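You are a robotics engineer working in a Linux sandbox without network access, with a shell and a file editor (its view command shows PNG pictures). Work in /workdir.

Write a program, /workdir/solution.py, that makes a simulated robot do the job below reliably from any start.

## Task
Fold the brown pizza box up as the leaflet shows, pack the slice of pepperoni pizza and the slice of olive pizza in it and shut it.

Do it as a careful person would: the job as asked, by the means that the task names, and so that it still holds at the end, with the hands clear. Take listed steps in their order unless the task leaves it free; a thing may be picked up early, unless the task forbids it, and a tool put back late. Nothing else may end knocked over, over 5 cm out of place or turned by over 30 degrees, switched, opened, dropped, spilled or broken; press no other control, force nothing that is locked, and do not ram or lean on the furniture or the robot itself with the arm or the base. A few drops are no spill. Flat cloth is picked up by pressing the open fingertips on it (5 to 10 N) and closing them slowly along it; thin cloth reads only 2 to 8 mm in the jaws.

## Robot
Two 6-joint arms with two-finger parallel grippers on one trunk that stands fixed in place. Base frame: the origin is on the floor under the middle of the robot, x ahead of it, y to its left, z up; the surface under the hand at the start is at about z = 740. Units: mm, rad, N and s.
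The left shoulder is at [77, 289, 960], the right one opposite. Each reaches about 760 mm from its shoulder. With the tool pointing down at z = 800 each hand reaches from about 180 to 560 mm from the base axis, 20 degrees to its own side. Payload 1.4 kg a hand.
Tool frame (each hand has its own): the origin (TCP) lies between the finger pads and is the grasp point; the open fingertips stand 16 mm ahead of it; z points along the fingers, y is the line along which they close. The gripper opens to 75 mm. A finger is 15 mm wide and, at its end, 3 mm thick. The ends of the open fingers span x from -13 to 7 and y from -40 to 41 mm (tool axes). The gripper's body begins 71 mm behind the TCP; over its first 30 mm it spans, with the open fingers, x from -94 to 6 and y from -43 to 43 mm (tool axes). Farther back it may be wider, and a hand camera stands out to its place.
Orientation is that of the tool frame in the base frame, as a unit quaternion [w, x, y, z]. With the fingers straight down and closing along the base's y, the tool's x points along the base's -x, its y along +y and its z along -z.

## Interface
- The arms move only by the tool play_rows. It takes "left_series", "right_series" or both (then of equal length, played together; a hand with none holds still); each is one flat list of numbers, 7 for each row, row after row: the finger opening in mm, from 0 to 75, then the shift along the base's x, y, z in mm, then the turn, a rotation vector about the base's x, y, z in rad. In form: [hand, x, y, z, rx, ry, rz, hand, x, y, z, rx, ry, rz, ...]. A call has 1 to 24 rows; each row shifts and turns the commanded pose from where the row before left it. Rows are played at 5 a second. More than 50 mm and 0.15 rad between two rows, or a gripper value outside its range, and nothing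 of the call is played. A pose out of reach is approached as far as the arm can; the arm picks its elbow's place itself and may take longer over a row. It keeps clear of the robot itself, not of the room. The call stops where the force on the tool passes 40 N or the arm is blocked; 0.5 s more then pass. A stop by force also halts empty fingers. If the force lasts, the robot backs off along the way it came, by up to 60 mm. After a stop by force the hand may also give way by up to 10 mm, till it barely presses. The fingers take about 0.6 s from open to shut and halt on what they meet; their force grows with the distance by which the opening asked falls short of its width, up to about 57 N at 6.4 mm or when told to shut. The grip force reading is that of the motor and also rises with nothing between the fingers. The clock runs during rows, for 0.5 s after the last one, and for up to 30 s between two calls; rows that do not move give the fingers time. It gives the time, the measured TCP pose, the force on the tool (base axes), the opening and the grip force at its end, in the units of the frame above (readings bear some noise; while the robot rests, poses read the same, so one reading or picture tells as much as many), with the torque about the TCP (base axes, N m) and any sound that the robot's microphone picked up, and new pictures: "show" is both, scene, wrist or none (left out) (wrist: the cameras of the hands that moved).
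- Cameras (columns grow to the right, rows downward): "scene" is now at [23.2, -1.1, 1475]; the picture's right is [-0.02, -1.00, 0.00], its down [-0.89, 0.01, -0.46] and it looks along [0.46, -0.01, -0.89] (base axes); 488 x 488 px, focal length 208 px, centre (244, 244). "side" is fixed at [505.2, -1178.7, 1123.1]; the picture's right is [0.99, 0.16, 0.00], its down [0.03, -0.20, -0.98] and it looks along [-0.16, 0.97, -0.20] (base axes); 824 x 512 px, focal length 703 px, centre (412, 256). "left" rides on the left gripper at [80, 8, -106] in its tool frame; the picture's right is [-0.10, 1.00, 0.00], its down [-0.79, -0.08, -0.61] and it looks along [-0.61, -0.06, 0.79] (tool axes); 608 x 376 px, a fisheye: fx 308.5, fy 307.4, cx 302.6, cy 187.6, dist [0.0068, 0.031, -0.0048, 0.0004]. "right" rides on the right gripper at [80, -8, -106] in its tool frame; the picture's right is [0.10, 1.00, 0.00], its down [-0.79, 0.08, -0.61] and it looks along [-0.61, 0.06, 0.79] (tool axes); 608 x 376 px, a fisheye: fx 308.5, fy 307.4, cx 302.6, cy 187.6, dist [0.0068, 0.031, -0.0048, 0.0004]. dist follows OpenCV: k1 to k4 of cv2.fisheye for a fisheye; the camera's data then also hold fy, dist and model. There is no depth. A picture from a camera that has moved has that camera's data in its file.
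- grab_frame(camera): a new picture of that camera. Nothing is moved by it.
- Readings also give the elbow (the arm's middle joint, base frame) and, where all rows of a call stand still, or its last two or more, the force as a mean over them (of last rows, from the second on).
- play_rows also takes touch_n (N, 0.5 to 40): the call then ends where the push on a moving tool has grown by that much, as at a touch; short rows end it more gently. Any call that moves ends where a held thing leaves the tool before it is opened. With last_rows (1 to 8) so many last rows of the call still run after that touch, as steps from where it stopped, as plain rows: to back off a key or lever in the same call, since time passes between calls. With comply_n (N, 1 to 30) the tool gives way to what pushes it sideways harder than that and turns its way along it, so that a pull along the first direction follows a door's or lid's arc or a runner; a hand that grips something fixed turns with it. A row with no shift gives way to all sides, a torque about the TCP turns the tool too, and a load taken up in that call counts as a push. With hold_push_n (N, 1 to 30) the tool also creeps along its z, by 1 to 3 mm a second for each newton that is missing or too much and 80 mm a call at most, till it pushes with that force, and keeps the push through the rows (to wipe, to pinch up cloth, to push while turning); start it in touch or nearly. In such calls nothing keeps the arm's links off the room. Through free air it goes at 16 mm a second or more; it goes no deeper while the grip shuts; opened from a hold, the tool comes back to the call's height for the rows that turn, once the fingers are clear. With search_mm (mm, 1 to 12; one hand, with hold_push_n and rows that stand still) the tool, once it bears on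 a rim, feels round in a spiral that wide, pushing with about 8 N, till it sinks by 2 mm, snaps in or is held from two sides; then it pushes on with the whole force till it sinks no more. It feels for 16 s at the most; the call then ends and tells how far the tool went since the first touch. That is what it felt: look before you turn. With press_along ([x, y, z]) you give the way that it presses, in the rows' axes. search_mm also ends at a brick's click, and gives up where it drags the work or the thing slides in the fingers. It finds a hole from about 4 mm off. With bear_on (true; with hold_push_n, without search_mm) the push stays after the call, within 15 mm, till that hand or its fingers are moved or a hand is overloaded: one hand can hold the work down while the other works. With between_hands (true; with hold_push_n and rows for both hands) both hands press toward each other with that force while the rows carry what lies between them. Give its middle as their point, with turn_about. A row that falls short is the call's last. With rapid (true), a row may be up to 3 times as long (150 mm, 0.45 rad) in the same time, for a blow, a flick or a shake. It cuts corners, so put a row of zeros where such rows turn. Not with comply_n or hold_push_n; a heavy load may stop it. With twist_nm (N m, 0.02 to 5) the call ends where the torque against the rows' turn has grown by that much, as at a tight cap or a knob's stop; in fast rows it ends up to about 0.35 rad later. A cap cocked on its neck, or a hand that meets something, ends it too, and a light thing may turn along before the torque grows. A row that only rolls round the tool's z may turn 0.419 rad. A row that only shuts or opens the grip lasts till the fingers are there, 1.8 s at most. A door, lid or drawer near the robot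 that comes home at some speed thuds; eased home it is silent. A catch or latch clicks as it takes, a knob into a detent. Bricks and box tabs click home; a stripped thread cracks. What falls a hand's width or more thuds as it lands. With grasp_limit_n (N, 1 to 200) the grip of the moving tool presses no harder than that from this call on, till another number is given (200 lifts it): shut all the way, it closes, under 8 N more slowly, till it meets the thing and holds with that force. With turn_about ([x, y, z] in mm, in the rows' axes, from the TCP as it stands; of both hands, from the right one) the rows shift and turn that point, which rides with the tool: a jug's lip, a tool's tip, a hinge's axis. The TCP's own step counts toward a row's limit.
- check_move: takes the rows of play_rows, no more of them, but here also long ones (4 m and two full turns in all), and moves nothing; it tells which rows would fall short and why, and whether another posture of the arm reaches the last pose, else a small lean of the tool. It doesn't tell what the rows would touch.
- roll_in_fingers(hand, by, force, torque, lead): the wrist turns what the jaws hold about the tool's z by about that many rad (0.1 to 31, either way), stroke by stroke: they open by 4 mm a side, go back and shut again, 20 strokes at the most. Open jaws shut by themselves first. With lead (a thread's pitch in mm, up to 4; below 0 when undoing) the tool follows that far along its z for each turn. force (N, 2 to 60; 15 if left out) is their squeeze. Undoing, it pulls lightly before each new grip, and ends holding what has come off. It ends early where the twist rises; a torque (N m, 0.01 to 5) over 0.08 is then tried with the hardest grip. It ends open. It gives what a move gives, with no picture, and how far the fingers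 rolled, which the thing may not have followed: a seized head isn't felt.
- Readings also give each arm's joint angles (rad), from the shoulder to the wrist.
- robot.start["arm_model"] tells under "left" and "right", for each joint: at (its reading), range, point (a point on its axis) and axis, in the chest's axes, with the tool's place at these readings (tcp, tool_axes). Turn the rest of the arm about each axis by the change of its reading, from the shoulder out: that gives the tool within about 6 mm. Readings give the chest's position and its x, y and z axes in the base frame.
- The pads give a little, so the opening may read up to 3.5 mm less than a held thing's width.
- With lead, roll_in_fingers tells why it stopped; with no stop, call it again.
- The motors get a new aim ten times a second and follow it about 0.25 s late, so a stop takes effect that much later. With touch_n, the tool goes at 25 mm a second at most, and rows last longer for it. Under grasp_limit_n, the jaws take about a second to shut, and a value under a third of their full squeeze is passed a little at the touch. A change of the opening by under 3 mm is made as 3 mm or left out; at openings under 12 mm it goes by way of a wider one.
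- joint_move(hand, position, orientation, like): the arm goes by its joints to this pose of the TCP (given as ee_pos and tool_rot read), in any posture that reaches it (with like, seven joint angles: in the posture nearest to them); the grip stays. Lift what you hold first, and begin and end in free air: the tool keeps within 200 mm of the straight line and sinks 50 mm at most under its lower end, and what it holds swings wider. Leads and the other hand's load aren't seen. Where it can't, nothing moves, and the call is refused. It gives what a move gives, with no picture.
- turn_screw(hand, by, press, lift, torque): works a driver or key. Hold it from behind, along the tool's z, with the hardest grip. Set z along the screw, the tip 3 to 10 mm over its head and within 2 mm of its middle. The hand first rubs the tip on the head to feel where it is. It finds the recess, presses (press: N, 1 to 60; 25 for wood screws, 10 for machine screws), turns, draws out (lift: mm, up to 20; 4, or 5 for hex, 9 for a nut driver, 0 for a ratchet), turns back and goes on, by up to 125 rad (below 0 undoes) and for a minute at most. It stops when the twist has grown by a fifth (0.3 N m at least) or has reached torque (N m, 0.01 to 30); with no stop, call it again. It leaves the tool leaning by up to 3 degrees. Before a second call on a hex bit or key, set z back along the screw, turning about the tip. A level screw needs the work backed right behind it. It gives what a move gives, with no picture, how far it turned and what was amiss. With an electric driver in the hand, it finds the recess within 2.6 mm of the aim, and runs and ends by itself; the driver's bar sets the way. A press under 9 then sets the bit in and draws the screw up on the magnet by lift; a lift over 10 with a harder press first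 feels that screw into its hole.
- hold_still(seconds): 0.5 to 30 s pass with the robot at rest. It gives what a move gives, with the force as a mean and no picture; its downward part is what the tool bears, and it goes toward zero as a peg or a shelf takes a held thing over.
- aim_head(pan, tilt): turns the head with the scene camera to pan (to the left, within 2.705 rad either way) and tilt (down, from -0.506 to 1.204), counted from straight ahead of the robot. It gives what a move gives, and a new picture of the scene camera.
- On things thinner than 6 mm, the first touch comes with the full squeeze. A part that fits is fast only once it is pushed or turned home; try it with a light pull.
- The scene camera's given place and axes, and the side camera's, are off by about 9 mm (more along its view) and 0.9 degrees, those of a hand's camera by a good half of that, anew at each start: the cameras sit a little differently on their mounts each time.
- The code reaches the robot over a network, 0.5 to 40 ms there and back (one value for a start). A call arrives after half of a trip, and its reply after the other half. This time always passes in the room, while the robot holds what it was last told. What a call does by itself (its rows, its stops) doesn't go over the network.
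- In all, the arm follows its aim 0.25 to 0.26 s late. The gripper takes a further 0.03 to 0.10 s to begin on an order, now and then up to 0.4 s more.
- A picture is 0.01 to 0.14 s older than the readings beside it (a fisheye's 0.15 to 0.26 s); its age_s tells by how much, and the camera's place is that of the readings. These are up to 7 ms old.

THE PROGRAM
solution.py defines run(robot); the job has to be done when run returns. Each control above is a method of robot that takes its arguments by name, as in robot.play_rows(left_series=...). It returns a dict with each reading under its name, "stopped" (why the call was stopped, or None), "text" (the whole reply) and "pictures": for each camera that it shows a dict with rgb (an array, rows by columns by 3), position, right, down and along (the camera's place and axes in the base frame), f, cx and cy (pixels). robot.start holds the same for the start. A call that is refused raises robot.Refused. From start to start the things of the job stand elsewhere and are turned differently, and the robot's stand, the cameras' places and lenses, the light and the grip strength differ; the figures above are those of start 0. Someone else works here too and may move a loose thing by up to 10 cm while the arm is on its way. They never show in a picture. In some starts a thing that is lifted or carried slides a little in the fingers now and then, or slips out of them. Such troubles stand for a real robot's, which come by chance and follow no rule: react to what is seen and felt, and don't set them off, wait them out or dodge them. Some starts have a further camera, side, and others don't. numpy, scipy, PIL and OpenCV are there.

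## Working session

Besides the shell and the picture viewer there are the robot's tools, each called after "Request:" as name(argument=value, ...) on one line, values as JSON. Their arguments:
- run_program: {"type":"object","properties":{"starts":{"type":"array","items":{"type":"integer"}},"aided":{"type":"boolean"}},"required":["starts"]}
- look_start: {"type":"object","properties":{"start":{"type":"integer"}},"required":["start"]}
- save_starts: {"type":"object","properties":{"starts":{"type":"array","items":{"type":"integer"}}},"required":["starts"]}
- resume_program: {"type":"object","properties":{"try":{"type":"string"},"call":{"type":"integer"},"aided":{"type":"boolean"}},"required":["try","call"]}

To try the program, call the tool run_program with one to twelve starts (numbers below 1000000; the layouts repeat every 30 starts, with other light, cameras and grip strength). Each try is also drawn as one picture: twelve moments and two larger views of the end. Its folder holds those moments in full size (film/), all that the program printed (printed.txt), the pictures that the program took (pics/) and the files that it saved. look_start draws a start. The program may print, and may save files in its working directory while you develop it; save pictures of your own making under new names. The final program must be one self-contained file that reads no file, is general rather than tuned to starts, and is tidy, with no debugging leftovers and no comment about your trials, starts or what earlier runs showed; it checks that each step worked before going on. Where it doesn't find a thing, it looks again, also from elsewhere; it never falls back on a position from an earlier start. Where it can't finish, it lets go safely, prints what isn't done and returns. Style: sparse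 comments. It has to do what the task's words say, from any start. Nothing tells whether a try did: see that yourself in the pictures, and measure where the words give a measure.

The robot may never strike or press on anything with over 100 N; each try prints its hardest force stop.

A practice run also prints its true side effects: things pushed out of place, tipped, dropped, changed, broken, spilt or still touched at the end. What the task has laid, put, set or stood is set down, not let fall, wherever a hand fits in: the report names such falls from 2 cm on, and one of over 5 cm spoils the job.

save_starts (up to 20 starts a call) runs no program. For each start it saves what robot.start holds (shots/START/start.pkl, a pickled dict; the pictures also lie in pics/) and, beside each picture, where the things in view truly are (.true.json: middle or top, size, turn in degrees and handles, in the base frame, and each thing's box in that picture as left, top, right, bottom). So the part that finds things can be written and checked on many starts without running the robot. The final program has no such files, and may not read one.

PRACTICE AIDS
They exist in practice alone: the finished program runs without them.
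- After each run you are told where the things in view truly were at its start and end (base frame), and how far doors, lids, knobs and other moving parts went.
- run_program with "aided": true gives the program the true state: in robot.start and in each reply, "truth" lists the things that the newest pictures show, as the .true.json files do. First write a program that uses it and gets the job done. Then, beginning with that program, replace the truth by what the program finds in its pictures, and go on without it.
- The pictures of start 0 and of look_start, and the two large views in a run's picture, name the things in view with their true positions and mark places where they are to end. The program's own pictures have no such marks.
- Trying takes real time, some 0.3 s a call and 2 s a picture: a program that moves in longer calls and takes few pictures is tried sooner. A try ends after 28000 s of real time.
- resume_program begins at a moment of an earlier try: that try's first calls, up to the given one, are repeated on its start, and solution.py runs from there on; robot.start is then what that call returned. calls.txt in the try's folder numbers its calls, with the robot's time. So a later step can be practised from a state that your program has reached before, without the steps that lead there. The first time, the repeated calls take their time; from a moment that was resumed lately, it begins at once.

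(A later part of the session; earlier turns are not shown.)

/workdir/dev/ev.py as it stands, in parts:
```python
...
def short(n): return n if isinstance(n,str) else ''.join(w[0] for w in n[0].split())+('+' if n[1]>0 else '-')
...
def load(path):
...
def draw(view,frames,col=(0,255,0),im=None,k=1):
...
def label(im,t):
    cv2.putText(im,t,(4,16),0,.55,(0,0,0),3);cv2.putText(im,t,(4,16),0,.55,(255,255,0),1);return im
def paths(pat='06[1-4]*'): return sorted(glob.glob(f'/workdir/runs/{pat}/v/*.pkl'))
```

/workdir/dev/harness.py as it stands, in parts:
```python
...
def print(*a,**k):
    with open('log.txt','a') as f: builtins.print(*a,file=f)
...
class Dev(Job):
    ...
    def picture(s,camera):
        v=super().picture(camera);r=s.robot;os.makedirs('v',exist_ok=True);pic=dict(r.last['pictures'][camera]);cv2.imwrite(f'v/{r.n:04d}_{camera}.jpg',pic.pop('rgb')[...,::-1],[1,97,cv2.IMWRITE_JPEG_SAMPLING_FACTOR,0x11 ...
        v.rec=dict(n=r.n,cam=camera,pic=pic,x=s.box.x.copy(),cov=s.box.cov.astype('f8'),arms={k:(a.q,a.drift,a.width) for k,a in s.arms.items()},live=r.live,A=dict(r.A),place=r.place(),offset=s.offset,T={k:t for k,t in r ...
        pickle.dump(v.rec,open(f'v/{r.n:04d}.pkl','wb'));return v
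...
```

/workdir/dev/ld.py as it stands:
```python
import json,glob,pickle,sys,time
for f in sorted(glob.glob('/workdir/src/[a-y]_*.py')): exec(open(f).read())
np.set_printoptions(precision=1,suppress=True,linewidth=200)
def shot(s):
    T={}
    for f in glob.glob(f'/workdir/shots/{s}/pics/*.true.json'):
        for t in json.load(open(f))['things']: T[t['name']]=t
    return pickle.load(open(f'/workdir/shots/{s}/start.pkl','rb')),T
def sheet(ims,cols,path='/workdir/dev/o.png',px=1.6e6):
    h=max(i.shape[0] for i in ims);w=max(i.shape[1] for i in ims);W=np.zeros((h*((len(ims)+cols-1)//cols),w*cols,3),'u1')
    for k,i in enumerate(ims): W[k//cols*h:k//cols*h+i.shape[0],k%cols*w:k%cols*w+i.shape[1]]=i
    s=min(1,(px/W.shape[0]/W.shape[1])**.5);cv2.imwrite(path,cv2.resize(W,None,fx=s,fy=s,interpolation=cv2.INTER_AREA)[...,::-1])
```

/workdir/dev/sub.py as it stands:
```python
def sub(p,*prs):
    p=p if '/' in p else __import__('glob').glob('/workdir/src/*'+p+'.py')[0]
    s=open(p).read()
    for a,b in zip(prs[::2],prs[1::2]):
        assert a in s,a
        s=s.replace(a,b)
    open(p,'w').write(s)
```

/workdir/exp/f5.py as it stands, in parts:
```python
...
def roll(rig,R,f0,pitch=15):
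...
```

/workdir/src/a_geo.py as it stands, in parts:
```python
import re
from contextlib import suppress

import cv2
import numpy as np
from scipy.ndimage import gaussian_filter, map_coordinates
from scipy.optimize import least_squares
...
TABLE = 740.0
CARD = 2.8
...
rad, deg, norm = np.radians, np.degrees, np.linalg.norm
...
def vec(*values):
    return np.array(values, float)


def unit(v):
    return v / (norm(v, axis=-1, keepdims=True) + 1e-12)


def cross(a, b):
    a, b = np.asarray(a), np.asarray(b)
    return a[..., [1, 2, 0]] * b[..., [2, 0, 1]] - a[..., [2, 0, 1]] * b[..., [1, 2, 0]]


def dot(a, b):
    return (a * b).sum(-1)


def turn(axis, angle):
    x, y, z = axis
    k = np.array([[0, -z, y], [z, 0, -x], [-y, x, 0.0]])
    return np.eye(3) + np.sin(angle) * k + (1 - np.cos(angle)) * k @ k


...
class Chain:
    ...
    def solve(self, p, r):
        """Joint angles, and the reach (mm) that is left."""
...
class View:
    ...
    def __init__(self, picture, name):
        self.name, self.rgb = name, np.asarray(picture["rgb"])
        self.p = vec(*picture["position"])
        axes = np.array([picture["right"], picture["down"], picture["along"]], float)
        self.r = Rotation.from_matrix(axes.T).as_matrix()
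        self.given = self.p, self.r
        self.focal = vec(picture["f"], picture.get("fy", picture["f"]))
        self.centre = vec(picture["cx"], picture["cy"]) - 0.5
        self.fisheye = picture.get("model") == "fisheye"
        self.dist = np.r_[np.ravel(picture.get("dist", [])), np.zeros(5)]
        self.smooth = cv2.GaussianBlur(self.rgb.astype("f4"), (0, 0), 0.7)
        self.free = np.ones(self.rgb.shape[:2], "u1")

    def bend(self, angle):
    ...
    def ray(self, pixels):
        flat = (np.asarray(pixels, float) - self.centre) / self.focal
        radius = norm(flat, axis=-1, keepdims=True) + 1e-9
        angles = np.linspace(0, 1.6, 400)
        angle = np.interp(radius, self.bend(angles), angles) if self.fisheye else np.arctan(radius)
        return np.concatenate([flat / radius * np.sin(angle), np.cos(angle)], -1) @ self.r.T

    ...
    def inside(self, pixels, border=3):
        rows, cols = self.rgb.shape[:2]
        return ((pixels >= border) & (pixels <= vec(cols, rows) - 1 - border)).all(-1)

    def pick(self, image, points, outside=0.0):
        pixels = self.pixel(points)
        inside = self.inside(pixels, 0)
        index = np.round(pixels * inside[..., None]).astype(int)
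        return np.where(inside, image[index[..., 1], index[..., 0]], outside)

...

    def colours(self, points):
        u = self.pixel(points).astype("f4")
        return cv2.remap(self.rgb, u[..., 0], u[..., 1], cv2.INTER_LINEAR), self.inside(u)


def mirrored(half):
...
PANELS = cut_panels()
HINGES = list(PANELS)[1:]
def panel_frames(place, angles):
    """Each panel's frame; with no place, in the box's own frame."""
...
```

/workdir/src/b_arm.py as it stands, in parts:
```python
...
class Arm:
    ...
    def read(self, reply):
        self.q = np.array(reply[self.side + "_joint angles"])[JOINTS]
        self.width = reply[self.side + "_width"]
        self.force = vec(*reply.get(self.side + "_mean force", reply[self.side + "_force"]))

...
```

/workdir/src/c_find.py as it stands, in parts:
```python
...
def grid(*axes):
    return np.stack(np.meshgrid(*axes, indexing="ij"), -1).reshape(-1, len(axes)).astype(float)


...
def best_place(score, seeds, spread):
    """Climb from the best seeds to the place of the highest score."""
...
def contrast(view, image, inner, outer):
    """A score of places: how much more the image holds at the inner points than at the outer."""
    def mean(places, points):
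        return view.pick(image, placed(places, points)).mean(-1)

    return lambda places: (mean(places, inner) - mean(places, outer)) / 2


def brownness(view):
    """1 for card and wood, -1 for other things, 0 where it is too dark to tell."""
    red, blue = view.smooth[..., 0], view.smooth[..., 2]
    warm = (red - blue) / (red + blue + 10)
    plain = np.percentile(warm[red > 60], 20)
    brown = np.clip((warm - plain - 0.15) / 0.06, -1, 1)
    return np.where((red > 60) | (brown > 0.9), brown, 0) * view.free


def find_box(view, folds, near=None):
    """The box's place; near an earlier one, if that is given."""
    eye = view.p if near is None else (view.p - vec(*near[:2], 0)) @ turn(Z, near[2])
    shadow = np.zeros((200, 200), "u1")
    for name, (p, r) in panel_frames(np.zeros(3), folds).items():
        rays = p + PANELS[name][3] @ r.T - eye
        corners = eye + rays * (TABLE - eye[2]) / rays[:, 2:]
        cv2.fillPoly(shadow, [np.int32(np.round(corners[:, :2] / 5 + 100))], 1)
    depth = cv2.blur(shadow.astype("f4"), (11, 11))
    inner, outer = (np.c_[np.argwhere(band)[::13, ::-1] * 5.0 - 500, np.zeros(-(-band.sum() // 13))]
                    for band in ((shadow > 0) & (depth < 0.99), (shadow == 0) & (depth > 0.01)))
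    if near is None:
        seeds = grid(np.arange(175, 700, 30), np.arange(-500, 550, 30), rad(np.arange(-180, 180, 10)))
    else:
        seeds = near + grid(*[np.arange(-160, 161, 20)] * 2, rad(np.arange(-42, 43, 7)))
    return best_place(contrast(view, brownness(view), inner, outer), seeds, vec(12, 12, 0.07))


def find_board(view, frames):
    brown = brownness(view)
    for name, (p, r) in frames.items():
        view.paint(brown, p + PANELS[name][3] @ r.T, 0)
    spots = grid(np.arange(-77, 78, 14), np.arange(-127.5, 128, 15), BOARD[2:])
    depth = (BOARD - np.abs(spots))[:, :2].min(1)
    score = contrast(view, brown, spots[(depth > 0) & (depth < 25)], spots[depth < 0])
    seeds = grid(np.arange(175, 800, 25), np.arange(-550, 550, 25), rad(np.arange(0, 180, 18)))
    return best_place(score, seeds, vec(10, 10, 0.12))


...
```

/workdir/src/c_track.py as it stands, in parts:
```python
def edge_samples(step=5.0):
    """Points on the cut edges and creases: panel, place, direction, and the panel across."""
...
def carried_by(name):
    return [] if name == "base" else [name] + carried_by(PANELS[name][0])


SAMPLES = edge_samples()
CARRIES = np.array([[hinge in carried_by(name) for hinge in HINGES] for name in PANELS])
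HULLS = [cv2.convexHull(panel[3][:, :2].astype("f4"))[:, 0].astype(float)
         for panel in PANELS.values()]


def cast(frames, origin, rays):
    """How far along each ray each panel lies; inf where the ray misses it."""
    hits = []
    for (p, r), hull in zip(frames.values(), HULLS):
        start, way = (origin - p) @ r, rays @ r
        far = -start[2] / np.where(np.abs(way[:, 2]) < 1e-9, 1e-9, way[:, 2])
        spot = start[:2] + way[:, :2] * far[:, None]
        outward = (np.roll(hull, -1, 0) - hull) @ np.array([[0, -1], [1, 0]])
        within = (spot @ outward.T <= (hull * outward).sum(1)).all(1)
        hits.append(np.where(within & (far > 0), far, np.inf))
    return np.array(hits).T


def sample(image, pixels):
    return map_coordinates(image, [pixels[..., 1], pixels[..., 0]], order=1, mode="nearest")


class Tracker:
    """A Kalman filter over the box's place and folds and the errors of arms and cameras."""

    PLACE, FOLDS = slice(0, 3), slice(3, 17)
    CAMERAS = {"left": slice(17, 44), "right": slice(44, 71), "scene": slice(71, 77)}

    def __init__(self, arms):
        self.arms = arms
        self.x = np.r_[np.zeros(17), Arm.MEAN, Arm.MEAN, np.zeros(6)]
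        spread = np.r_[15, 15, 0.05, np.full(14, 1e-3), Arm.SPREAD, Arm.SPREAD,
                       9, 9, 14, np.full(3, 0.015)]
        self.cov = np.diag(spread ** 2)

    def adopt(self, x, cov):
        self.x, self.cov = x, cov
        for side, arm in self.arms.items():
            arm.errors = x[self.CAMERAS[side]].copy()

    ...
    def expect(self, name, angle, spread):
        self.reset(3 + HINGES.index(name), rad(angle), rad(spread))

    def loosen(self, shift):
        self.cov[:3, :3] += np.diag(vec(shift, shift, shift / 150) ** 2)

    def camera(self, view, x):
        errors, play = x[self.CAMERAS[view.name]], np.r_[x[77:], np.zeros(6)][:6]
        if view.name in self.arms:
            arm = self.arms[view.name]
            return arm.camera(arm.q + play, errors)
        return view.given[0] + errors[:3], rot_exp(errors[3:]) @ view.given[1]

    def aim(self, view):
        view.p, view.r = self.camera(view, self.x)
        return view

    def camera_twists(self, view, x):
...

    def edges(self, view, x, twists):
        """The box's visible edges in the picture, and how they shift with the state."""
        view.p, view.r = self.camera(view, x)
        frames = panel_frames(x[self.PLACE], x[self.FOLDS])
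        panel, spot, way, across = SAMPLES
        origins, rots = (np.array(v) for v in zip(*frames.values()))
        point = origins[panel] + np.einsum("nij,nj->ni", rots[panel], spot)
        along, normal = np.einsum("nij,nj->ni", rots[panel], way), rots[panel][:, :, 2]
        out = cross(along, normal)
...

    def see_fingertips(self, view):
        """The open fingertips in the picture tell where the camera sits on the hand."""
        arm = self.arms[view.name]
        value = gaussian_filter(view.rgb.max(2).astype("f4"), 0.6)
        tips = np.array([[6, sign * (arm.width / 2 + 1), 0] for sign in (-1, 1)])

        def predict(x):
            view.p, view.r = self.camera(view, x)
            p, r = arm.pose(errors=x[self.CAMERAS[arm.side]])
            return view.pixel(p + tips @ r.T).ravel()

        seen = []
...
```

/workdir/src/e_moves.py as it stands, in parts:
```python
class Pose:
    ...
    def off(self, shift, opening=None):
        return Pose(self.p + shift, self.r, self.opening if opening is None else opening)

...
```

View /workdir/dev/o.png

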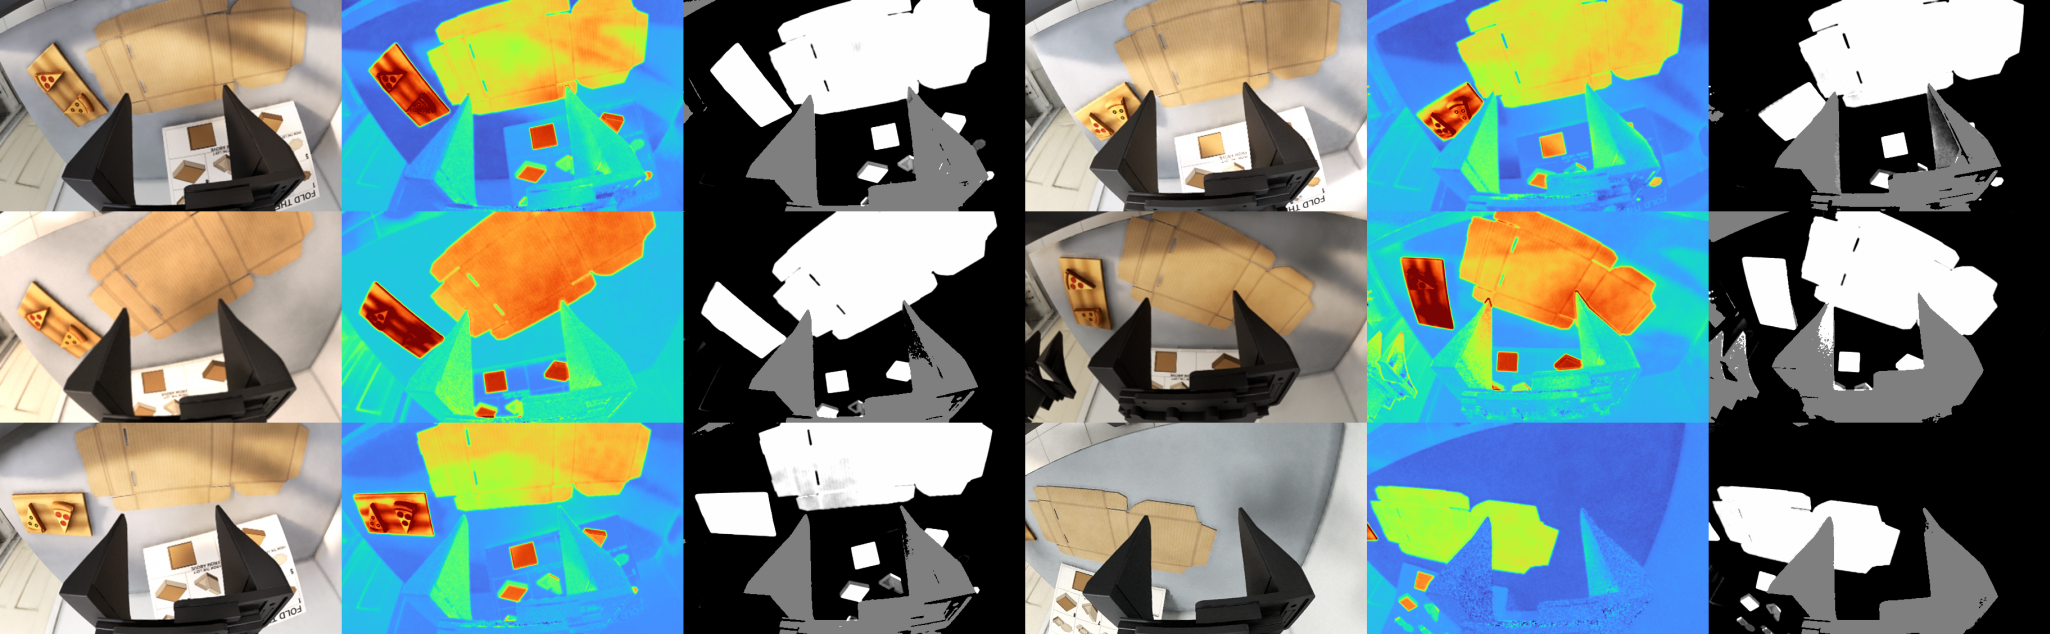

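```bash
cd /workdir && mkdir -p old/v1 && cp src/*.py dev/harness.py old/v1/ && python3 - <<'EOF'
s=open('src/c_track.py').read()
head=s[:s.index('SAMPLES = edge_samples()')]
mid=s[s.index('class Tracker:'):s.index('    def edges(self, view, x, twists):')]
tail=s[s.index('    def see_fingertips'):]
new='''SAMPLES = edge_samples()
CARRIES = np.array([[hinge in carried_by(name) for hinge in HINGES] for name in PANELS])
HULLS = [cv2.convexHull(panel[3][:, :2].astype("f4"))[:, 0].astype(float)
         for panel in PANELS.values()]
OUTWARDS = [(np.roll(hull, -1, 0) - hull) @ np.array([[0, -1], [1, 0]]) for hull in HULLS]
RIMS = [np.vstack([np.linspace(a, b, int(norm(b - a) / 20) + 1, endpoint=False)
                   for a, b in zip(outline, np.roll(outline, -1, 0))])
        for *_, outline in PANELS.values()]
RIDGE = [list(PANELS).index(name) for name in ("top", "inner")]


def cast(frames, origin, rays):
    """How far along each ray each panel lies; inf where the ray misses it."""
    hits = []
    for (p, r), hull, outward in zip(frames.values(), HULLS, OUTWARDS):
        start, way = (origin - p) @ r, r.T @ rays.T
        far = -start[2] / (way[2] + 1e-12)
        spot = start[:2, None] + way[:2] * far
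        within = (outward @ spot <= dot(hull, outward)[:, None]).all(0)
        hits.append(np.where(within & (far > 0), far, np.inf))
    return np.array(hits).T


def sample(image, pixels):
    u = pixels.astype("f4").reshape(len(pixels), -1, 2)
    return cv2.remap(image, u, None, cv2.INTER_LINEAR,
                     borderMode=cv2.BORDER_REPLICATE).reshape(pixels.shape[:-1])


def silhouette(view, frames):
    mask = np.zeros(view.free.shape, "u1")
    for (p, r), rim in zip(frames.values(), RIMS):
        cv2.fillPoly(mask, [np.int32(view.pixel(p + rim @ r.T) * 8 + 0.5)], 1, shift=3)
    return mask


class Edges:
    """The edges of the box that a view should show: outlines, flat creases and edges over card."""

    def __init__(self, view, frames, without=(), border=5):
        panel, spot, way, across = SAMPLES
        origins, rots = (np.array(v) for v in zip(*frames.values()))
        point = origins[panel] + np.einsum("nij,nj->ni", rots[panel], spot)
        keep = view.inside(view.pixel(point), border) & (view.pick(view.free, point) >= (border > 0))
        keep &= ~CARRIES[:, [HINGES.index(hinge) for hinge in without]].any(1)[panel]
        panel, point, way, across = panel[keep], point[keep], way[keep], across[keep]
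        along, normal = np.einsum("nij,nj->ni", rots[panel], way), rots[panel][:, :, 2]
        out, sight = cross(along, normal), unit(view.p - point)
        facing, hits, rows = dot(sight, normal), cast(frames, view.p, -sight), np.arange(len(panel))
        hits[rows, panel] = hits[rows, np.where(across < 0, panel, across)] = np.inf
        seen = hits.min(1) > norm(point - view.p, axis=1) - 1.5
        flat = (across >= 0) & (dot(normal, rots[across][:, :, 2]) > 0.97)
        bent, aside = (across >= 0) & ~flat, unit(cross(along, sight))
        point = point + np.where(bent[:, None], aside, normal) * np.sign(facing)[:, None] * CARD / 2
        pixel = view.pixel(point)
        slopes = (view.pixel(point[:, None] + 0.1 * np.eye(3)) - pixel[:, None]) * 10
        run = np.einsum("nij,ni->nj", slopes, along)
        side = unit(run) @ np.array([[0, 1], [-1, 0]])
        side *= np.sign(np.einsum("nij,ni,nj->n", slopes, out, side))[:, None]
        gain = np.einsum("nij,nj->ni", slopes, side)
        beyond = view.ray(pixel + side * (2 + 5 * norm(gain, axis=1))[:, None])
        outline = ~flat & np.isinf(cast(frames, view.p, beyond).min(1))
        raised = (across < 0) & (point[:, 2] > TABLE + 9)
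        keep = seen & (outline | raised | flat & ~np.isin(panel, RIDGE))
        keep &= (np.abs(facing) > 0.12) | raised & (dot(sight, out) > 0)
        self.panel, self.point, self.pixel, self.side = panel[keep], point[keep], pixel[keep], side[keep]
        self.run, self.gain, self.outline, self.flat = run[keep], gain[keep], outline[keep], flat[keep]
        self.scale = dot(gain, out)[keep]
        self.cut = (np.abs(dot(gain, normal)) * CARD * (dot(sight, out) > 0) * (across < 0))[keep]

    def strength(self, view, offsets):
        """How much the picture looks like each edge at some offsets across it."""
        def at(image, shift):
            moved = (offsets + np.reshape(shift, (-1, 1)))[..., None] * self.side[:, None]
            return sum(sample(image, (self.pixel + self.run * by)[:, None] + moved)
                       for by in (-1.7, 0, 1.7)) / 3

        drop, light = at(view.warmth, -1) - at(view.warmth, 1), at(view.light, 0)
        rim = drop / (at(view.light, -3) + 20) * (at(view.light, 4 + self.cut) > 55)
        wide = np.maximum(self.scale * 4, 2)
        middle = (light + at(view.light, wide / 4) + at(view.light, -wide / 4)) / 3
        groove = 4 * (np.minimum(at(view.light, -wide), at(view.light, wide)) - middle) / (middle + 20)
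        step = (at(view.light, -1) - at(view.light, 1)) / (light + 20)
        step = np.where(self.cut[:, None] > 1.5, step, np.abs(step))
        within = np.where(self.flat[:, None], groove, step) * (at(view.warmth, -2) > 0.3 * middle)
        return np.where(self.outline[:, None], rim, within)

    def match(self, view, reach):
        """Search across each edge for its place in the picture."""
        steps = np.linspace(-1, 1, 41 if reach.max() > 6 else 21)
        offsets = reach[:, None] * steps
        score = self.strength(view, offsets)
        best, rows = (score * (1 - 0.3 * steps ** 2)).argmax(1), np.arange(len(reach))
        found = (score[rows, best] > 0.1) & (np.abs(steps[best]) < 1) & (self.outline | (reach < 12))
        return offsets[rows, best], found


def likeness(view, frames):
    """How well the box in that state explains the picture, in pixels of edge."""
    edges, mark = Edges(view, frames), view.brown[silhouette(view, frames) > 0].sum() / 6
    if len(edges.panel):
        support = np.clip(edges.strength(view, np.linspace(-3, 3, 5)[None]).max(1) / 0.2, 0, 1)
        mark += (support - 0.45) @ norm(edges.run, axis=1) * 5
    return mark


def misfit(view, frames):
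    """The share of the box's outline at which card is missing or runs on, and its length."""
    mask, size = silhouette(view, frames), np.ones((11, 11), "u1")
    inner, outer = cv2.erode(mask, size), cv2.dilate(mask, size)
    marks = np.r_[view.brown[inner > cv2.erode(inner, None)], -view.brown[cv2.dilate(outer, None) > outer]]
    return ((marks < -0.5).sum() + 30) / ((np.abs(marks) > 0.5).sum() + 30)


def slide_to_fit(view, place, folds, doubtful, span):
    """The place within a span at which the box's outline fits the picture best."""
    edges = Edges(view, panel_frames(place, folds), doubtful, -span * 3)
    spots, gain = edges.point[edges.outline], edges.gain[edges.outline]
    spots, out = (spots - vec(*place[:2], TABLE)) @ turn(Z, place[2]), unit(gain) @ turn(Z, place[2])
    if len(spots) < 20:
        return place
    size, step = vec(1, 1, 1 / 170), max(8, span / 7)
    widths = np.resize([2.5, 5, step], len(spots))[:, None]
    fit = contrast(view, view.brown, spots - out * widths, spots + out * widths)
    seeds = place + grid(*[np.arange(-span, span + 1, step)] * 3) * size
    return best_place(lambda places: fit(places) - norm((places - place) / size, axis=-1) / span / 50,
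                      seeds, size * step / 2)[0]


'''
upd='''    def jacobian(self, edges, frames, twists):
        """How each edge shifts across itself with the state."""
        twists[:3] = [*X, 0, 0, 0], [*Y, 0, 0, 0], [*cross(frames["base"][0], Z), *Z]
        for i, name in enumerate(HINGES):
            (p, r), (_, pivot, outward, _) = frames[name], PANELS[name]
            axis = r @ cross(outward, Z)
            twists[3 + i] = np.r_[cross(p + r @ pivot, axis), axis]
        jac = np.c_[edges.gain, cross(edges.point, edges.gain)] @ twists.T
        jac[:, self.FOLDS] *= CARRIES[edges.panel]
        return jac

    def update(self, view, hint, without=()):
        """Fit the state to the edges in a picture, in which the box seems to have that place."""
        prior = np.r_[self.x, np.zeros(6)]
        cov = np.diag(np.r_[np.zeros(77), np.full(6, 0.002 ** 2)])
        cov[:77, :77] = self.cov
        root = np.linalg.cholesky(cov + 1e-14 * np.eye(83))
        x, twists = prior, self.camera_twists(view, prior)
        for share in (None, 0.8, 0.5, 0.3, 0.15, 0, 0):
            view.p, view.r = self.camera(view, x)
            frames = panel_frames(x[self.PLACE], x[self.FOLDS])
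            edges = Edges(view, frames, without)
            if len(edges.panel) < 12:
                return np.inf
            slopes = self.jacobian(edges, frames, twists)
            jac = slopes @ root
            if share is None:
                shift = slopes[:, :3] @ (hint - x[:3])
                found, reach, miss = 1, 20, 0 * shift
            else:
                reach = np.clip(np.minimum(norm(jac, axis=1), 20) * share, 3, None)
                miss, found = shift, _ = edges.match(view, reach)
            wanted = shift + slopes @ (x - prior)
            for power in (1, 1, 2, 2):
                weight = found / (1 + (miss * 3 / reach) ** 2) ** power / (reach / 2) ** 2
                weight *= np.where(edges.outline | edges.flat, 1, 0.3)
                info = np.eye(83) + (jac.T * weight) @ jac
                step = np.linalg.solve(info, (jac.T * weight) @ wanted)
                miss = wanted - jac @ step
            x = prior + root @ step
        view.p, view.r = self.camera(view, x)
        view.edges, view.good = edges, found & (np.abs(miss) < 1.5)
        self.adopt(x[:77], (root @ np.linalg.solve(info, root.T))[:77, :77])
        return norm(step)

    def scan(self, view, hinge):
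        """Try a fold at every angle, and take the one that the picture speaks for."""
        folds, usual, spread = self.folds, self.angle(hinge), self.spread(hinge)
        angles, marks = np.r_[usual, np.arange(0, 130, 3)], []
        for angle in angles:
            folds[HINGES.index(hinge)] = rad(angle)
            marks.append(likeness(view, panel_frames(self.place, folds)))
        marks = marks - 8 * np.log1p(((angles - usual) / max(spread, 3)) ** 2)
        view.scans[hinge] = marks
        self.expect(hinge, angles[marks.argmax()], max(spread, 5))

    def locate(self, view, hinges=()):
        """Find the box in a picture; first near where it was, then farther and farther off."""
        start, best = (self.x.copy(), self.cov.copy()), None
        view.scans, view.log = {}, []
        for span in (0, 32, 126):
            self.adopt(start[0].copy(), start[1].copy())
            if span:
                place = slide_to_fit(self.aim(view), self.place, self.folds, hinges, span)
                self.loosen(norm((place - self.place) * vec(1, 1, 150)))
                self.x[:3] = place
            before = self.x.copy(), self.cov.copy()
            if hinges:
                self.update(view, self.place, hinges)
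                for hinge in hinges:
                    self.scan(view, hinge)
                place, angles = self.place, [(h, self.angle(h), self.spread(h)) for h in hinges]
                self.adopt(*before)
                for angle in angles:
                    self.expect(*angle)
            else:
                place = self.place
            surprise = self.update(view, place)
            mark = likeness(view, self.frames()) - 30 * bool(span)
            wrong = misfit(view, self.frames())
            view.log.append((round(mark), round(wrong, 2), round(surprise, 1), round(view.good.mean(), 2) if np.isfinite(surprise) else 0))
            if best is None or mark > best[0]:
                best = mark, wrong, self.x, self.cov, view.p, view.r
            if best[1] < 0.06:
                break
        view.p, view.r = best[4:]
        self.adopt(*best[2:4])
        return best[1]

'''
open('src/c_track.py','w').write(head+new+mid+upd+tail)
exec(open('dev/sub.py').read())
sub('geo','''        self.free = np.ones(self.rgb.shape[:2], "u1")
''','''        self.warmth, self.light = self.smooth[..., 0] - self.smooth[..., 2], self.smooth.mean(2)
        self.free = np.ones(self.rgb.shape[:2], "u1")

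    @cached_property
    def brown(self):
        """1 for card and wood, -1 for other things, 0 where it is too dark to tell."""
        red, blue = self.smooth[..., 0], self.smooth[..., 2]
        warm = self.warmth / (red + blue + 10)
        brown = np.clip((warm - np.percentile(warm[red > 60], 12) - 0.15) / 0.06, -1, 1)
        return np.where((red > 60) | (brown > 0.9), brown, 0) * self.free
''','from contextlib import suppress\n','from contextlib import suppress\nfrom functools import cached_property\n','gaussian_filter, map_coordinates','gaussian_filter','''
    def colours(self, points):
        u = self.pixel(points).astype("f4")
        return cv2.remap(self.rgb, u[..., 0], u[..., 1], cv2.INTER_LINEAR), self.inside(u)
''','')
s=open('src/c_find.py').read()
s=s[:s.index('def brownness')]+s[s.index('def find_box'):]
s=s.replace('    brown = brownness(view)\n','    brown = view.brown.copy()\n').replace('brownness(view)','view.brown')
open('src/c_find.py','w').write(s)
EOF
cat > dev/tr.py <<'EOF'
"""Evaluate Tracker.locate on recorded looks: tr.py pattern"""
exec(open('/workdir/dev/ev.py').read())
from multiprocessing import Pool
def one(p):
    rec=pickle.load(open(p,'rb')) if p.endswith('pkl') else None
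    if rec and (rec['hinges'] is None or rec['offset'] is None): return None
    job,v,rec=load(p);t0=time.process_time();w=job.box.locate(v,rec['hinges']);dt=time.process_time()-t0
    t=rec['place'];k=vec(1,1,57.3)
    e=(job.box.place-t-rec['offset'])*k if t is not None else np.zeros(3);e0=(rec['x'][:3]-t-rec['offset'])*k if t is not None else np.zeros(3)
    A={h:(a,job.box.angle(h)-a,job.box.spread(h)) for h,a in rec['live'].items()}
    return dict(id=rec['id'],by='/'.join(rec['by'][-2:]),w=w,e=e,e0=e0,A=A,H=rec['hinges'],log=v.log,dt=dt,tilt=rec['T'].get('brown pizza box',{}).get('tilt'),x=job.box.x,cam=(v.p,v.r),sd=np.sqrt(np.diag(job.box.cov)[:3]))
def bad(r): return np.abs(r['e']*vec(1,1,2)).max()>6 or any(abs(r['A'][h][1])>5 for h in r['H'] if h in r['A'])
def line(r): return f"{r['id']} {r['by']} w{r['w']:.2f} e{r['e']} from{np.round(r['e0'])} t{r['tilt']} "+' '.join(f'{short(h)}={a:.0f}{d:+.0f}~{s:.0f}' for h,(a,d,s) in r['A'].items() if h in r['H'] or abs(d)>6)+' '+' '.join('/'.join(str(v) for v in l) for l in r['log'])
if __name__=='__main__':
    with Pool(2) as pool: R=[r for r in pool.map(one,paths(sys.argv[1]),8) if r]
    pickle.dump(R,open('/tmp/tr.pkl','wb'))
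    print(len(R),'bad',sum(map(bad,R)),'time',np.mean([r['dt'] for r in R]))
    for by in sorted({r['by'] for r in R}):
        S=[r for r in R if r['by']==by];print(by,len(S),'bad',sum(map(bad,S)),'w',np.round(np.percentile([r['w'] for r in S],[50,90,100])*100),'e',np.percentile([norm(r['e'][:2]) for r in S],[50,90,100]))
EOF
time python3 dev/tr.py '064*'
```

```text
507 bad 84 time 0.46277819243392526
carry/look 56 bad 1 w [2. 5. 9.] e [1.8 3.3 7.3]
crease/look 224 bad 59 w [ 2.  5. 11.] e [ 2.6  4.6 18.3]
fold_ear/inspect 30 bad 3 w [2. 3. 8.] e [2.3 3.6 4.4]
fold_ear/look 31 bad 6 w [2. 3. 5.] e [2.1 3.6 4.2]
latch/look 7 bad 0 w [2. 2. 2.] e [2.3 2.6 2.6]
pack/look 12 bad 0 w [2. 5. 8.] e [1.6 2.7 3.2]
pinch/look 65 bad 0 w [ 3.  8. 19.] e [1.8 3.5 5.3]
raise_back/inspect 15 bad 7 w [1. 2. 8.] e [3.1 3.6 4.2]
raise_back/look 30 bad 1 w [ 4. 10. 30.] e [2.9 4.8 7.4]
roll_front/inspect 14 bad 1 w [2. 3. 3.] e [2.4 3.8 4.1]
roll_front/look 14 bad 5 w [22. 34. 52.] e [ 5.3 49.1 67.6]
shut/inspect 6 bad 1 w [2. 3. 3.] e [2.1 3.2 3.3]
shut/look 3 bad 0 w [3. 4. 4.] e [2.8 3.2 3.3]
real	2m4.557s
user	3m57.756s
sys	0m5.875s
```

```bash
cd /workdir && cat > dev/trb.py <<'EOF'
import sys;sys.path.insert(0,'/workdir/dev')
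from tr import *
R=pickle.load(open('/tmp/tr.pkl','rb'))
def show(ids,cols=3,px=1.5e6,k=1):
    ims=[]
    for i in ids:
        r=[r for r in R if r['id']==i][0];job,v,rec=load(i);v.p,v.r=r['cam'];x=r['x']
        f=x[3:17].copy()
        for h,a in rec['live'].items(): f[HINGES.index(h)]=rad(a)
        im=draw(v,panel_frames(x[:3],f),(255,0,255),k=k);ims.append(label(draw(v,panel_frames(x[:3],x[3:17]),im=im,k=k),i))
    sheet(ims,cols,px=px)
if __name__=='__main__': exec(sys.argv[1])
EOF
python3 dev/trb.py "
for kind in ('side','wing','flap','front ear','back ear','back','front'):
  D=np.array([r['A'][h] for r in R for h in r['H'] if h in r['A'] and (h==kind or h[0]==kind)])
  print(kind,end=': ')
  for a,b in ((-5,5),(5,25),(25,45),(45,65),(65,80),(80,130)):
    d=D[(D[:,0]>=a)&(D[:,0]<b),1]
    if len(d): print(f'{a}-{b} n{len(d)}',np.round(np.percentile(d,[0,15,50,85,100])),end='; ')
  print()
for r in R:
  if np.abs(r['e']*vec(1,1,2)).max()>6 or any(abs(r['A'][h][1])>10 for h in r['H'] if h in r['A']): print(line(r)[:200])
"
```

```text
side: -5-5 n17 [-3. -2. -0.  1.  3.]; 5-25 n24 [-22. -11.  -4.   0.   4.]; 25-45 n33 [-36. -30. -12.  -2.  -0.]; 45-65 n12 [-5. -3. -2. -1. -1.]; 65-80 n103 [-14.  -5.  -3.  -1.   1.]; 
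wing: -5-5 n14 [-6.  0.  1.  3.  6.]; 5-25 n18 [-19.  -6.  -3.  -0.   2.]; 25-45 n15 [-36. -13.  -6.  -1.  -0.]; 45-65 n2 [-6. -6. -5. -5. -5.]; 65-80 n3 [-5. -4. -4. -3. -3.]; 80-130 n16 [-7. -6. -4. -3.  5.]; 
flap: -5-5 n7 [-4. -3. -1. -0.  0.]; 5-25 n7 [-3. -2. -1. -1.  0.]; 25-45 n7 [-3. -3. -2.  2. 12.]; 45-65 n10 [-4. -2. -1. -1. -0.]; 
front ear: -5-5 n15 [-1. -1.  1.  1.  4.]; 25-45 n2 [-1. -1.  0.  1.  2.]; 80-130 n16 [-1.  1.  2.  6. 15.]; 
back ear: -5-5 n14 [-3. -1. -0.  1.  5.]; 80-130 n14 [-1. -1. -0.  0.  1.]; 
back: -5-5 n12 [ 3.  3.  7. 12. 14.]; 25-45 n6 [-0.  0.  1.  1.  1.]; 
front: 80-130 n14 [-8. -1.  0.  3. 42.]; 
64:0:70 crease/look w0.05 e[-3.9  5.2  0.7] from[7. 3. 1.] t0 s+=28-17~6 11433/0.14/0.7/0.28 11880/0.05/1.0/0.62
64:0:77 crease/look w0.06 e[-1.9 -1.9  0.2] from[10.  4.  1.] t0 s+=33-12~4 11166/0.29/0.9/0.26 11782/0.1/1.6/0.56 11820/0.06/1.2/0.66
64:0:86 crease/look w0.06 e[-3.6  2.7  0.4] from[-4.  3.  0.] t0 s+=33-26~2 11766/0.06/0.8/0.7
64:0:146 crease/look w0.09 e[2.4 0.6 0.4] from[1. 1. 0.] t0 s-=26-15~2 12264/0.09/0.7/0.86 11750/0.13/0.4/0.4 11750/0.13/0.4/0.39
64:0:152 crease/look w0.10 e[0.9 1.7 0.1] from[ 1.  1. -0.] t0 s-=36-34~1 12274/0.1/0.5/0.81 12238/0.1/0.4/0.79 11910/0.12/0.5/0.45
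64:0:433 crease/look w0.02 e[-0.3  1.8 -0. ] from[0. 0. 0.] t0 w+=29-16~3 10063/0.02/1.7/0.95
64:15:122 crease/look w0.02 e[-2.6  0.3  0.5] from[-0. -2.  0.] t0 s-=14-12~1 13965/0.02/1.3/0.85
64:15:128 crease/look w0.04 e[-3.1  0.3  0.3] from[-4.  0.  0.] t0 s-=24-22~1 13982/0.04/0.6/0.83
64:15:358 roll_front/look w0.35 e[-23.5 -63.4 -15.9] from[12. -6. -2.] t0 front=87+2~5 10326/0.48/0.4/0.03 11051/0.35/1.0/0.16 10561/0.35/0.5/0.14
64:15:427 crease/look w0.04 e[-6.   0.7 -0.4] from[17. 15. -4.] t0 w+=30-14~8 7050/0.33/1.8/0.19 8684/0.04/1.3/0.8
64:15:467 crease/look w0.04 e[-3.9 -0.1 -0.1] from[-2.  2.  0.] t0 w-=20-19~2 11651/0.04/3.0/0.86
64:2:88 crease/look w0.07 e[-1.9  0.3 -0.1] from[-1. -1. -0.] t0 s+=40-35~2 13045/0.07/1.9/0.88 13015/0.07/2.0/0.88 10396/0.28/0.2/0.04
64:2:141 crease/look w0.03 e[-2.8 -1.4  0. ] from[-1.  1.  0.] t0 s-=15-13~1 13406/0.03/2.0/0.86
64:2:147 crease/look w0.05 e[-1.9 -1.  -0.1] from[-1. -1.  0.] t0 s-=28-24~1 13603/0.05/1.0/0.84
64:2:227 fold_ear/inspect w0.04 e[-0.7 -0.8 -0.3] from[-3. -1. -0.] t0 s+=68-2~1 fe+=87+12~2 6253/0.04/1.3/0.77
64:21:126 crease/look w0.05 e[-3.9  1.6  0.3] from[-3.  2.  0.] t0 s-=29-30~1 13950/0.05/0.5/0.85
64:21:229 fold_ear/look w0.03 e[-0.6  1.3  0.4] from[-0.  0. -0.] t0 s-=74-11~1 fe-=0-1~1 5303/0.03/1.4/0.8
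64:21:356 roll_front/look w0.26 e[  7.5 -56.4  -8.4] from[12. -1. -1.] t0 front=87+2~5 11035/0.45/0.3/0.06 11577/0.26/0.4/0.22 10960/0.32/0.6/0.2
64:21:503 crease/look w0.02 e[-5.2  1.5  0.2] from[-5.  2.  1.] t0 w-=34-36~1 11123/0.02/1.8/0.79
64:21:575 raise_back/look w0.04 e[-7.2 -1.4  0.7] from[-2.  5.  0.] t0  10627/0.41/0.6/0.09 11972/0.04/1.5/0.74
64:22:77 crease/look w0.04 e[-4.2 -0.5 -0.2] from[ 1. -0.  0.] t0 s+=33-32~2 13495/0.04/1.9/0.78
64:22:139 crease/look w0.04 e[-4.4 -1.  -0. ] from[-3. -3. -0.] t0 s-=28-24~1 13734/0.04/1.7/0.82
64:22:313 roll_front/look w0.30 e[ -3.8 -11.    0.7] from[ 4. -4. -1.] t0 front=89+5~4 10174/0.5/0.7/0.07 11236/0.3/0.3/0.11 11046/0.31/0.6/0.11
64:22:383 crease/look w0.02 e[-2.8  0.7  0.1] from[ 2.  3. -1.] t0 w+=29-12~4 11121/0.02/1.9/0.77
64:26:68 crease/look w0.03 e[-1.7 -1.5 -0.6] from[ 2. -3. -0.] t0 s+=23-11~4 12297/0.03/1.2/0.87
64:26:93 crease/look w0.03 e[-2.7 -0.8 -0.6] from[ 9. -2.  0.] t0 s+=38-29~4 11150/0.37/0.8/0.34 11995/0.03/0.8/0.84
64:26:141 crease/look w0.02 e[-1.5  0.4  0.1] from[-2.  1. -0.] t0 s-=26-18~2 12442/0.02/0.5/0.87
64:26:147 crease/look w0.02 e[-1.9  1.2 -0.1] from[-0.  0. -0.] t0 s-=36-36~1 12367/0.02/1.5/0.85
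64:26:225 fold_ear/inspect w0.02 e[ 0.4 -1.3  0. ] from[ 1. -2.  0.] t0 s-=70-2~1 fe-=90+15~2 11238/0.02/1.1/0.87
64:26:308 roll_front/look w0.22 e[-13.5 -18.7  -5. ] from[  5. -10.  -2.] t0 front=86+3~5 be-=71-6~1 10233/0.47/0.5/0.09 10642/0.29/0.4/0.17 10952/0.22/0.2/0.12
64:26:526 raise_back/inspect w0.08 e[-1.1 -2.3  0. ] from[0. 0. 0.] t0 back=-0+14~2 lid=22-18~2 11886/0.08/2.1/0.62 11801/0.08/2.0/0.56 11801/0.08/2.0/0.61
64:29:66 crease/look w0.03 e[-0.2 -0.  -0.4] from[ 3.  2. -0.] t0 s+=24-11~4 12741/0.03/1.1/0.8
64:29:71 crease/look w0.06 e[-11.1  14.5  -0. ] from[9. 5. 1.] t0 s+=34-19~11 11980/0.26/0.3/0.29 12430/0.06/0.9/0.61 12431/0.06/0.9/0.61
64:29:77 crease/look w0.02 e[-1.8 -1.2  0.2] from[16. 10.  2.] t0 s+=38-23~7 11283/0.33/1.0/0.19 12369/0.02/0.9/0.75
64:29:121 crease/look w0.02 e[-1.9 -1.9  0.1] from[ 1. -2.  0.] t0 s-=28-23~1 12685/0.02/2.0/0.81
64:29:126 crease/look w0.02 e[-2.4 -1.4 -0.1] from[ 2. -3. -0.] t0 s-=37-36~1 12736/0.02/2.1/0.81
64:29:224 fold_ear/look w0.02 e[-0.6 -2.5 -0.1] from[-1. -1. -0.] t0 s-=74-14~1 fe-=-1+4~1 5841/0.02/1.4/0.86
64:29:264 carry/look w0.02 e[-2.5  6.9  0.3] from[-3.  5. -1.] t0  10248/0.02/1.6/0.5
64:29:396 crease/look w0.02 e[-7.1  2.2 -0. ] from[ 6.  1. -2.] t0 w+=34-7~2 8814/0.25/0.7/0.36 9755/0.02/1.5/0.97
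64:29:417 crease/look w0.03 e[-6.1  1.4  0.1] from[ 1.  0. -0.] t0 w+=93-7~1 8543/0.03/1.3/0.88
64:29:444 crease/look w0.02 e[-6.2  1.4 -0.1] from[-3.  2.  0.] t0 w-=21-1~3 10055/0.02/1.3/0.97
64:29:460 crease/look w0.02 e[-6.   1.8 -0.2] from[-2. -0.  0.] t0 w-=90-3~1 8686/0.02/1.3/0.95
64:29:481 crease/look w0.02 e[-4.6  5.9  0.2] from[-5. 12. -0.] t0 flap=35+12~3 11270/0.02/1.6/0.38
64:29:564 raise_back/inspect w0.02 e[-1.   0.8  0.2] from[0. 2. 0.] t0 back=-0+13~2 lid=23-17~3 10011/0.02/1.9/0.62
64:8:196 fold_ear/look w0.03 e[ 2.2 -0.7  0.4] from[ 1. -1.  0.] t0 s-=75-11~1 fe-=0-1~1 5205/0.03/1.9/0.84
64:8:293 roll_front/look w0.32 e[-14.5 -27.3  -4.8] from[ 8. -7. -0.] t0 front=87+42~2 10232/0.47/0.5/0.04 10895/0.32/0.8/0.13 9430/0.39/1.0/0.13
64:8:355 crease/look w0.02 e[-3.3 -2.8 -0.3] from[25.  7. -2.] t0 inner=88+10~2 w+=25-13~4 8005/0.42/1.9/0.22 9829/0.02/0.8/0.79
64:8:509 raise_back/inspect w0.02 e[-0.  -3.6 -0.5] from[ 3. -3. -1.] t0 back=-0+11~2 10136/0.02/2.5/0.77
64:8:534 raise_back/inspect w0.02 e[-0.7 -3.1 -0.5] from[ 1. -1. -1.] t0 back=-0+12~2 9919/0.02/2.5/0.79
```

```bash
cd /workdir && python3 dev/trb.py "show('64:22:77 64:21:503 64:21:229 64:26:225 64:22:313 64:8:293 64:29:481 64:8:509 64:29:264'.split(),px=2.1e6)"
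```

```text
(no output)
```

View /workdir/dev/o.png

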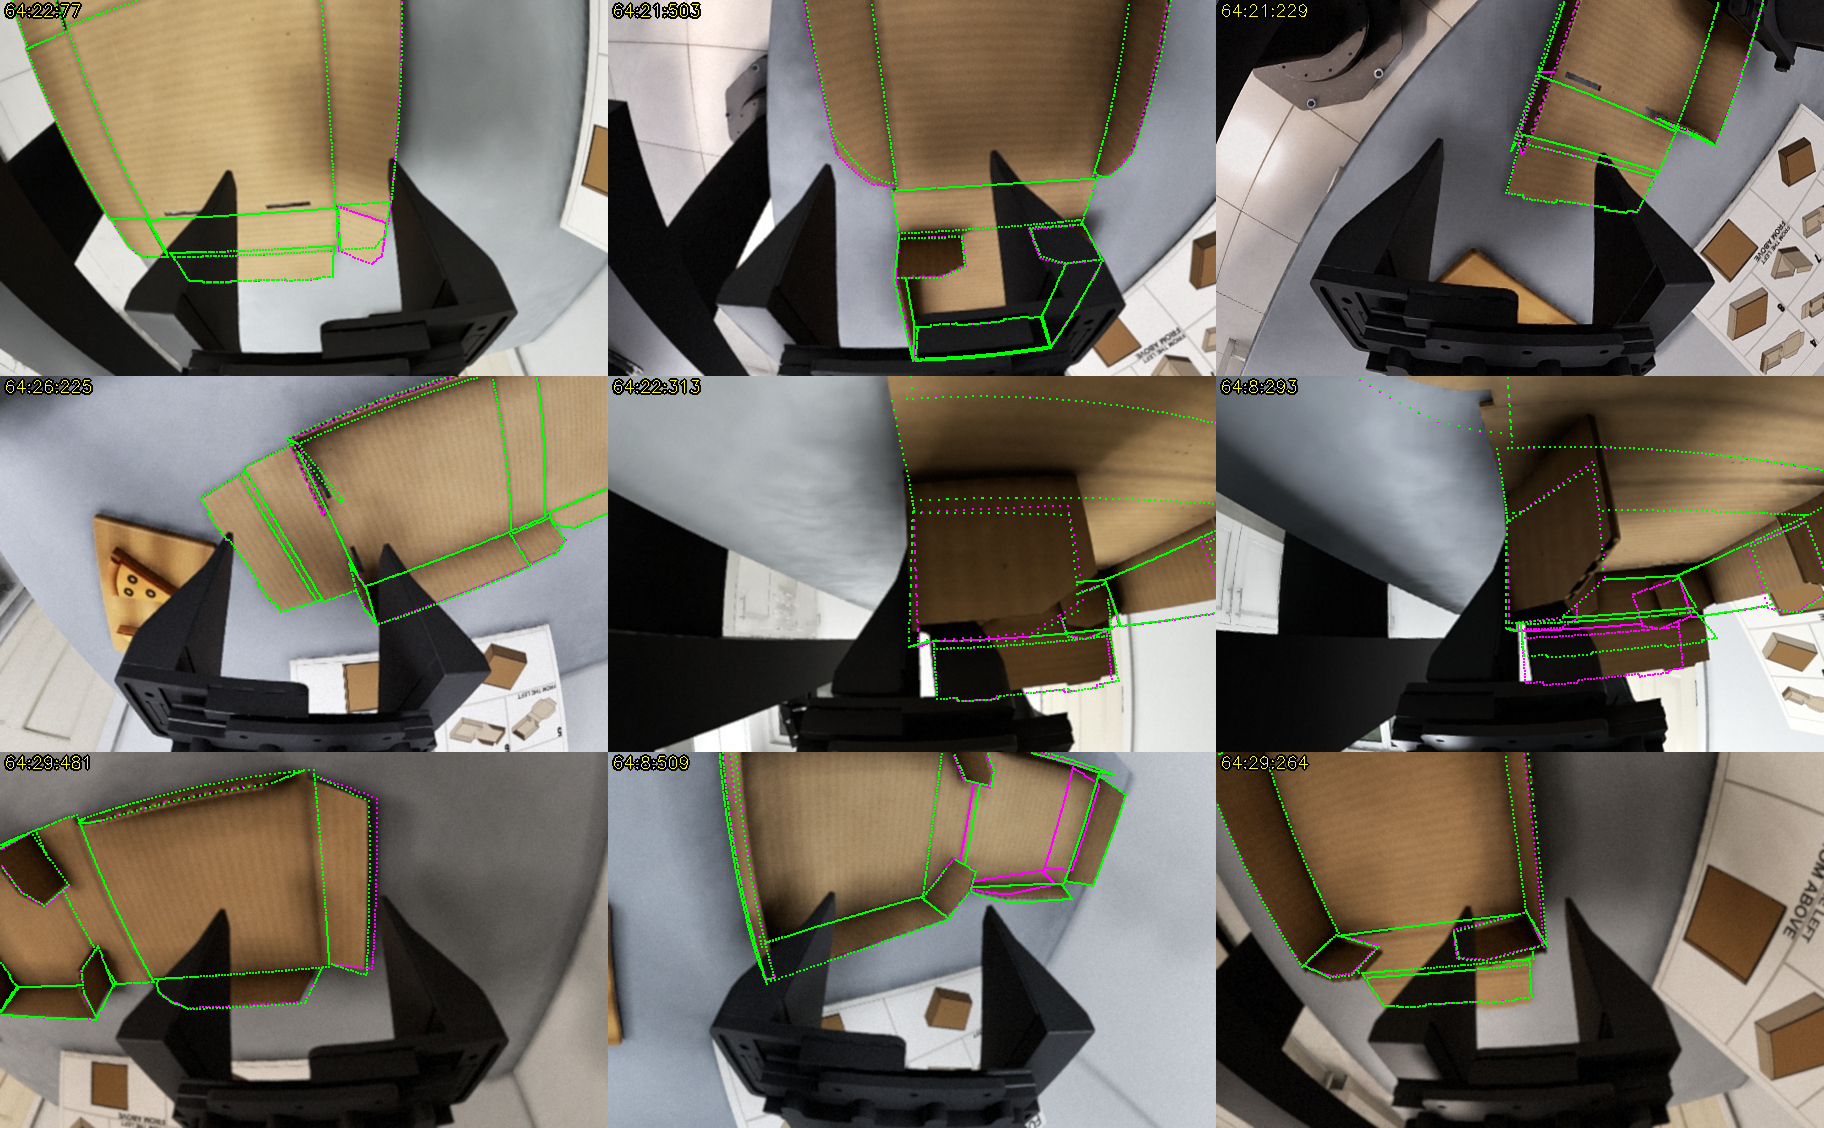

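```bash
cd /workdir && cat > /tmp/a.py <<'EOF'
exec(open('/workdir/dev/ev.py').read())
ims=[]
for i,x,y in (('64:21:229',270,60),('64:26:225',250,45),('64:29:481',10,70),('64:22:202',290,40),('64:22:283',260,20),('64:22:597',220,110)):
    job,v,rec=load(i);ims.append(label(cv2.resize(v.rgb[y:y+110,x:x+130],None,fx=3.2,fy=3.2,interpolation=cv2.INTER_CUBIC),i))
sheet(ims,3)
EOF
python3 /tmp/a.py
```

```text
(no output)
```

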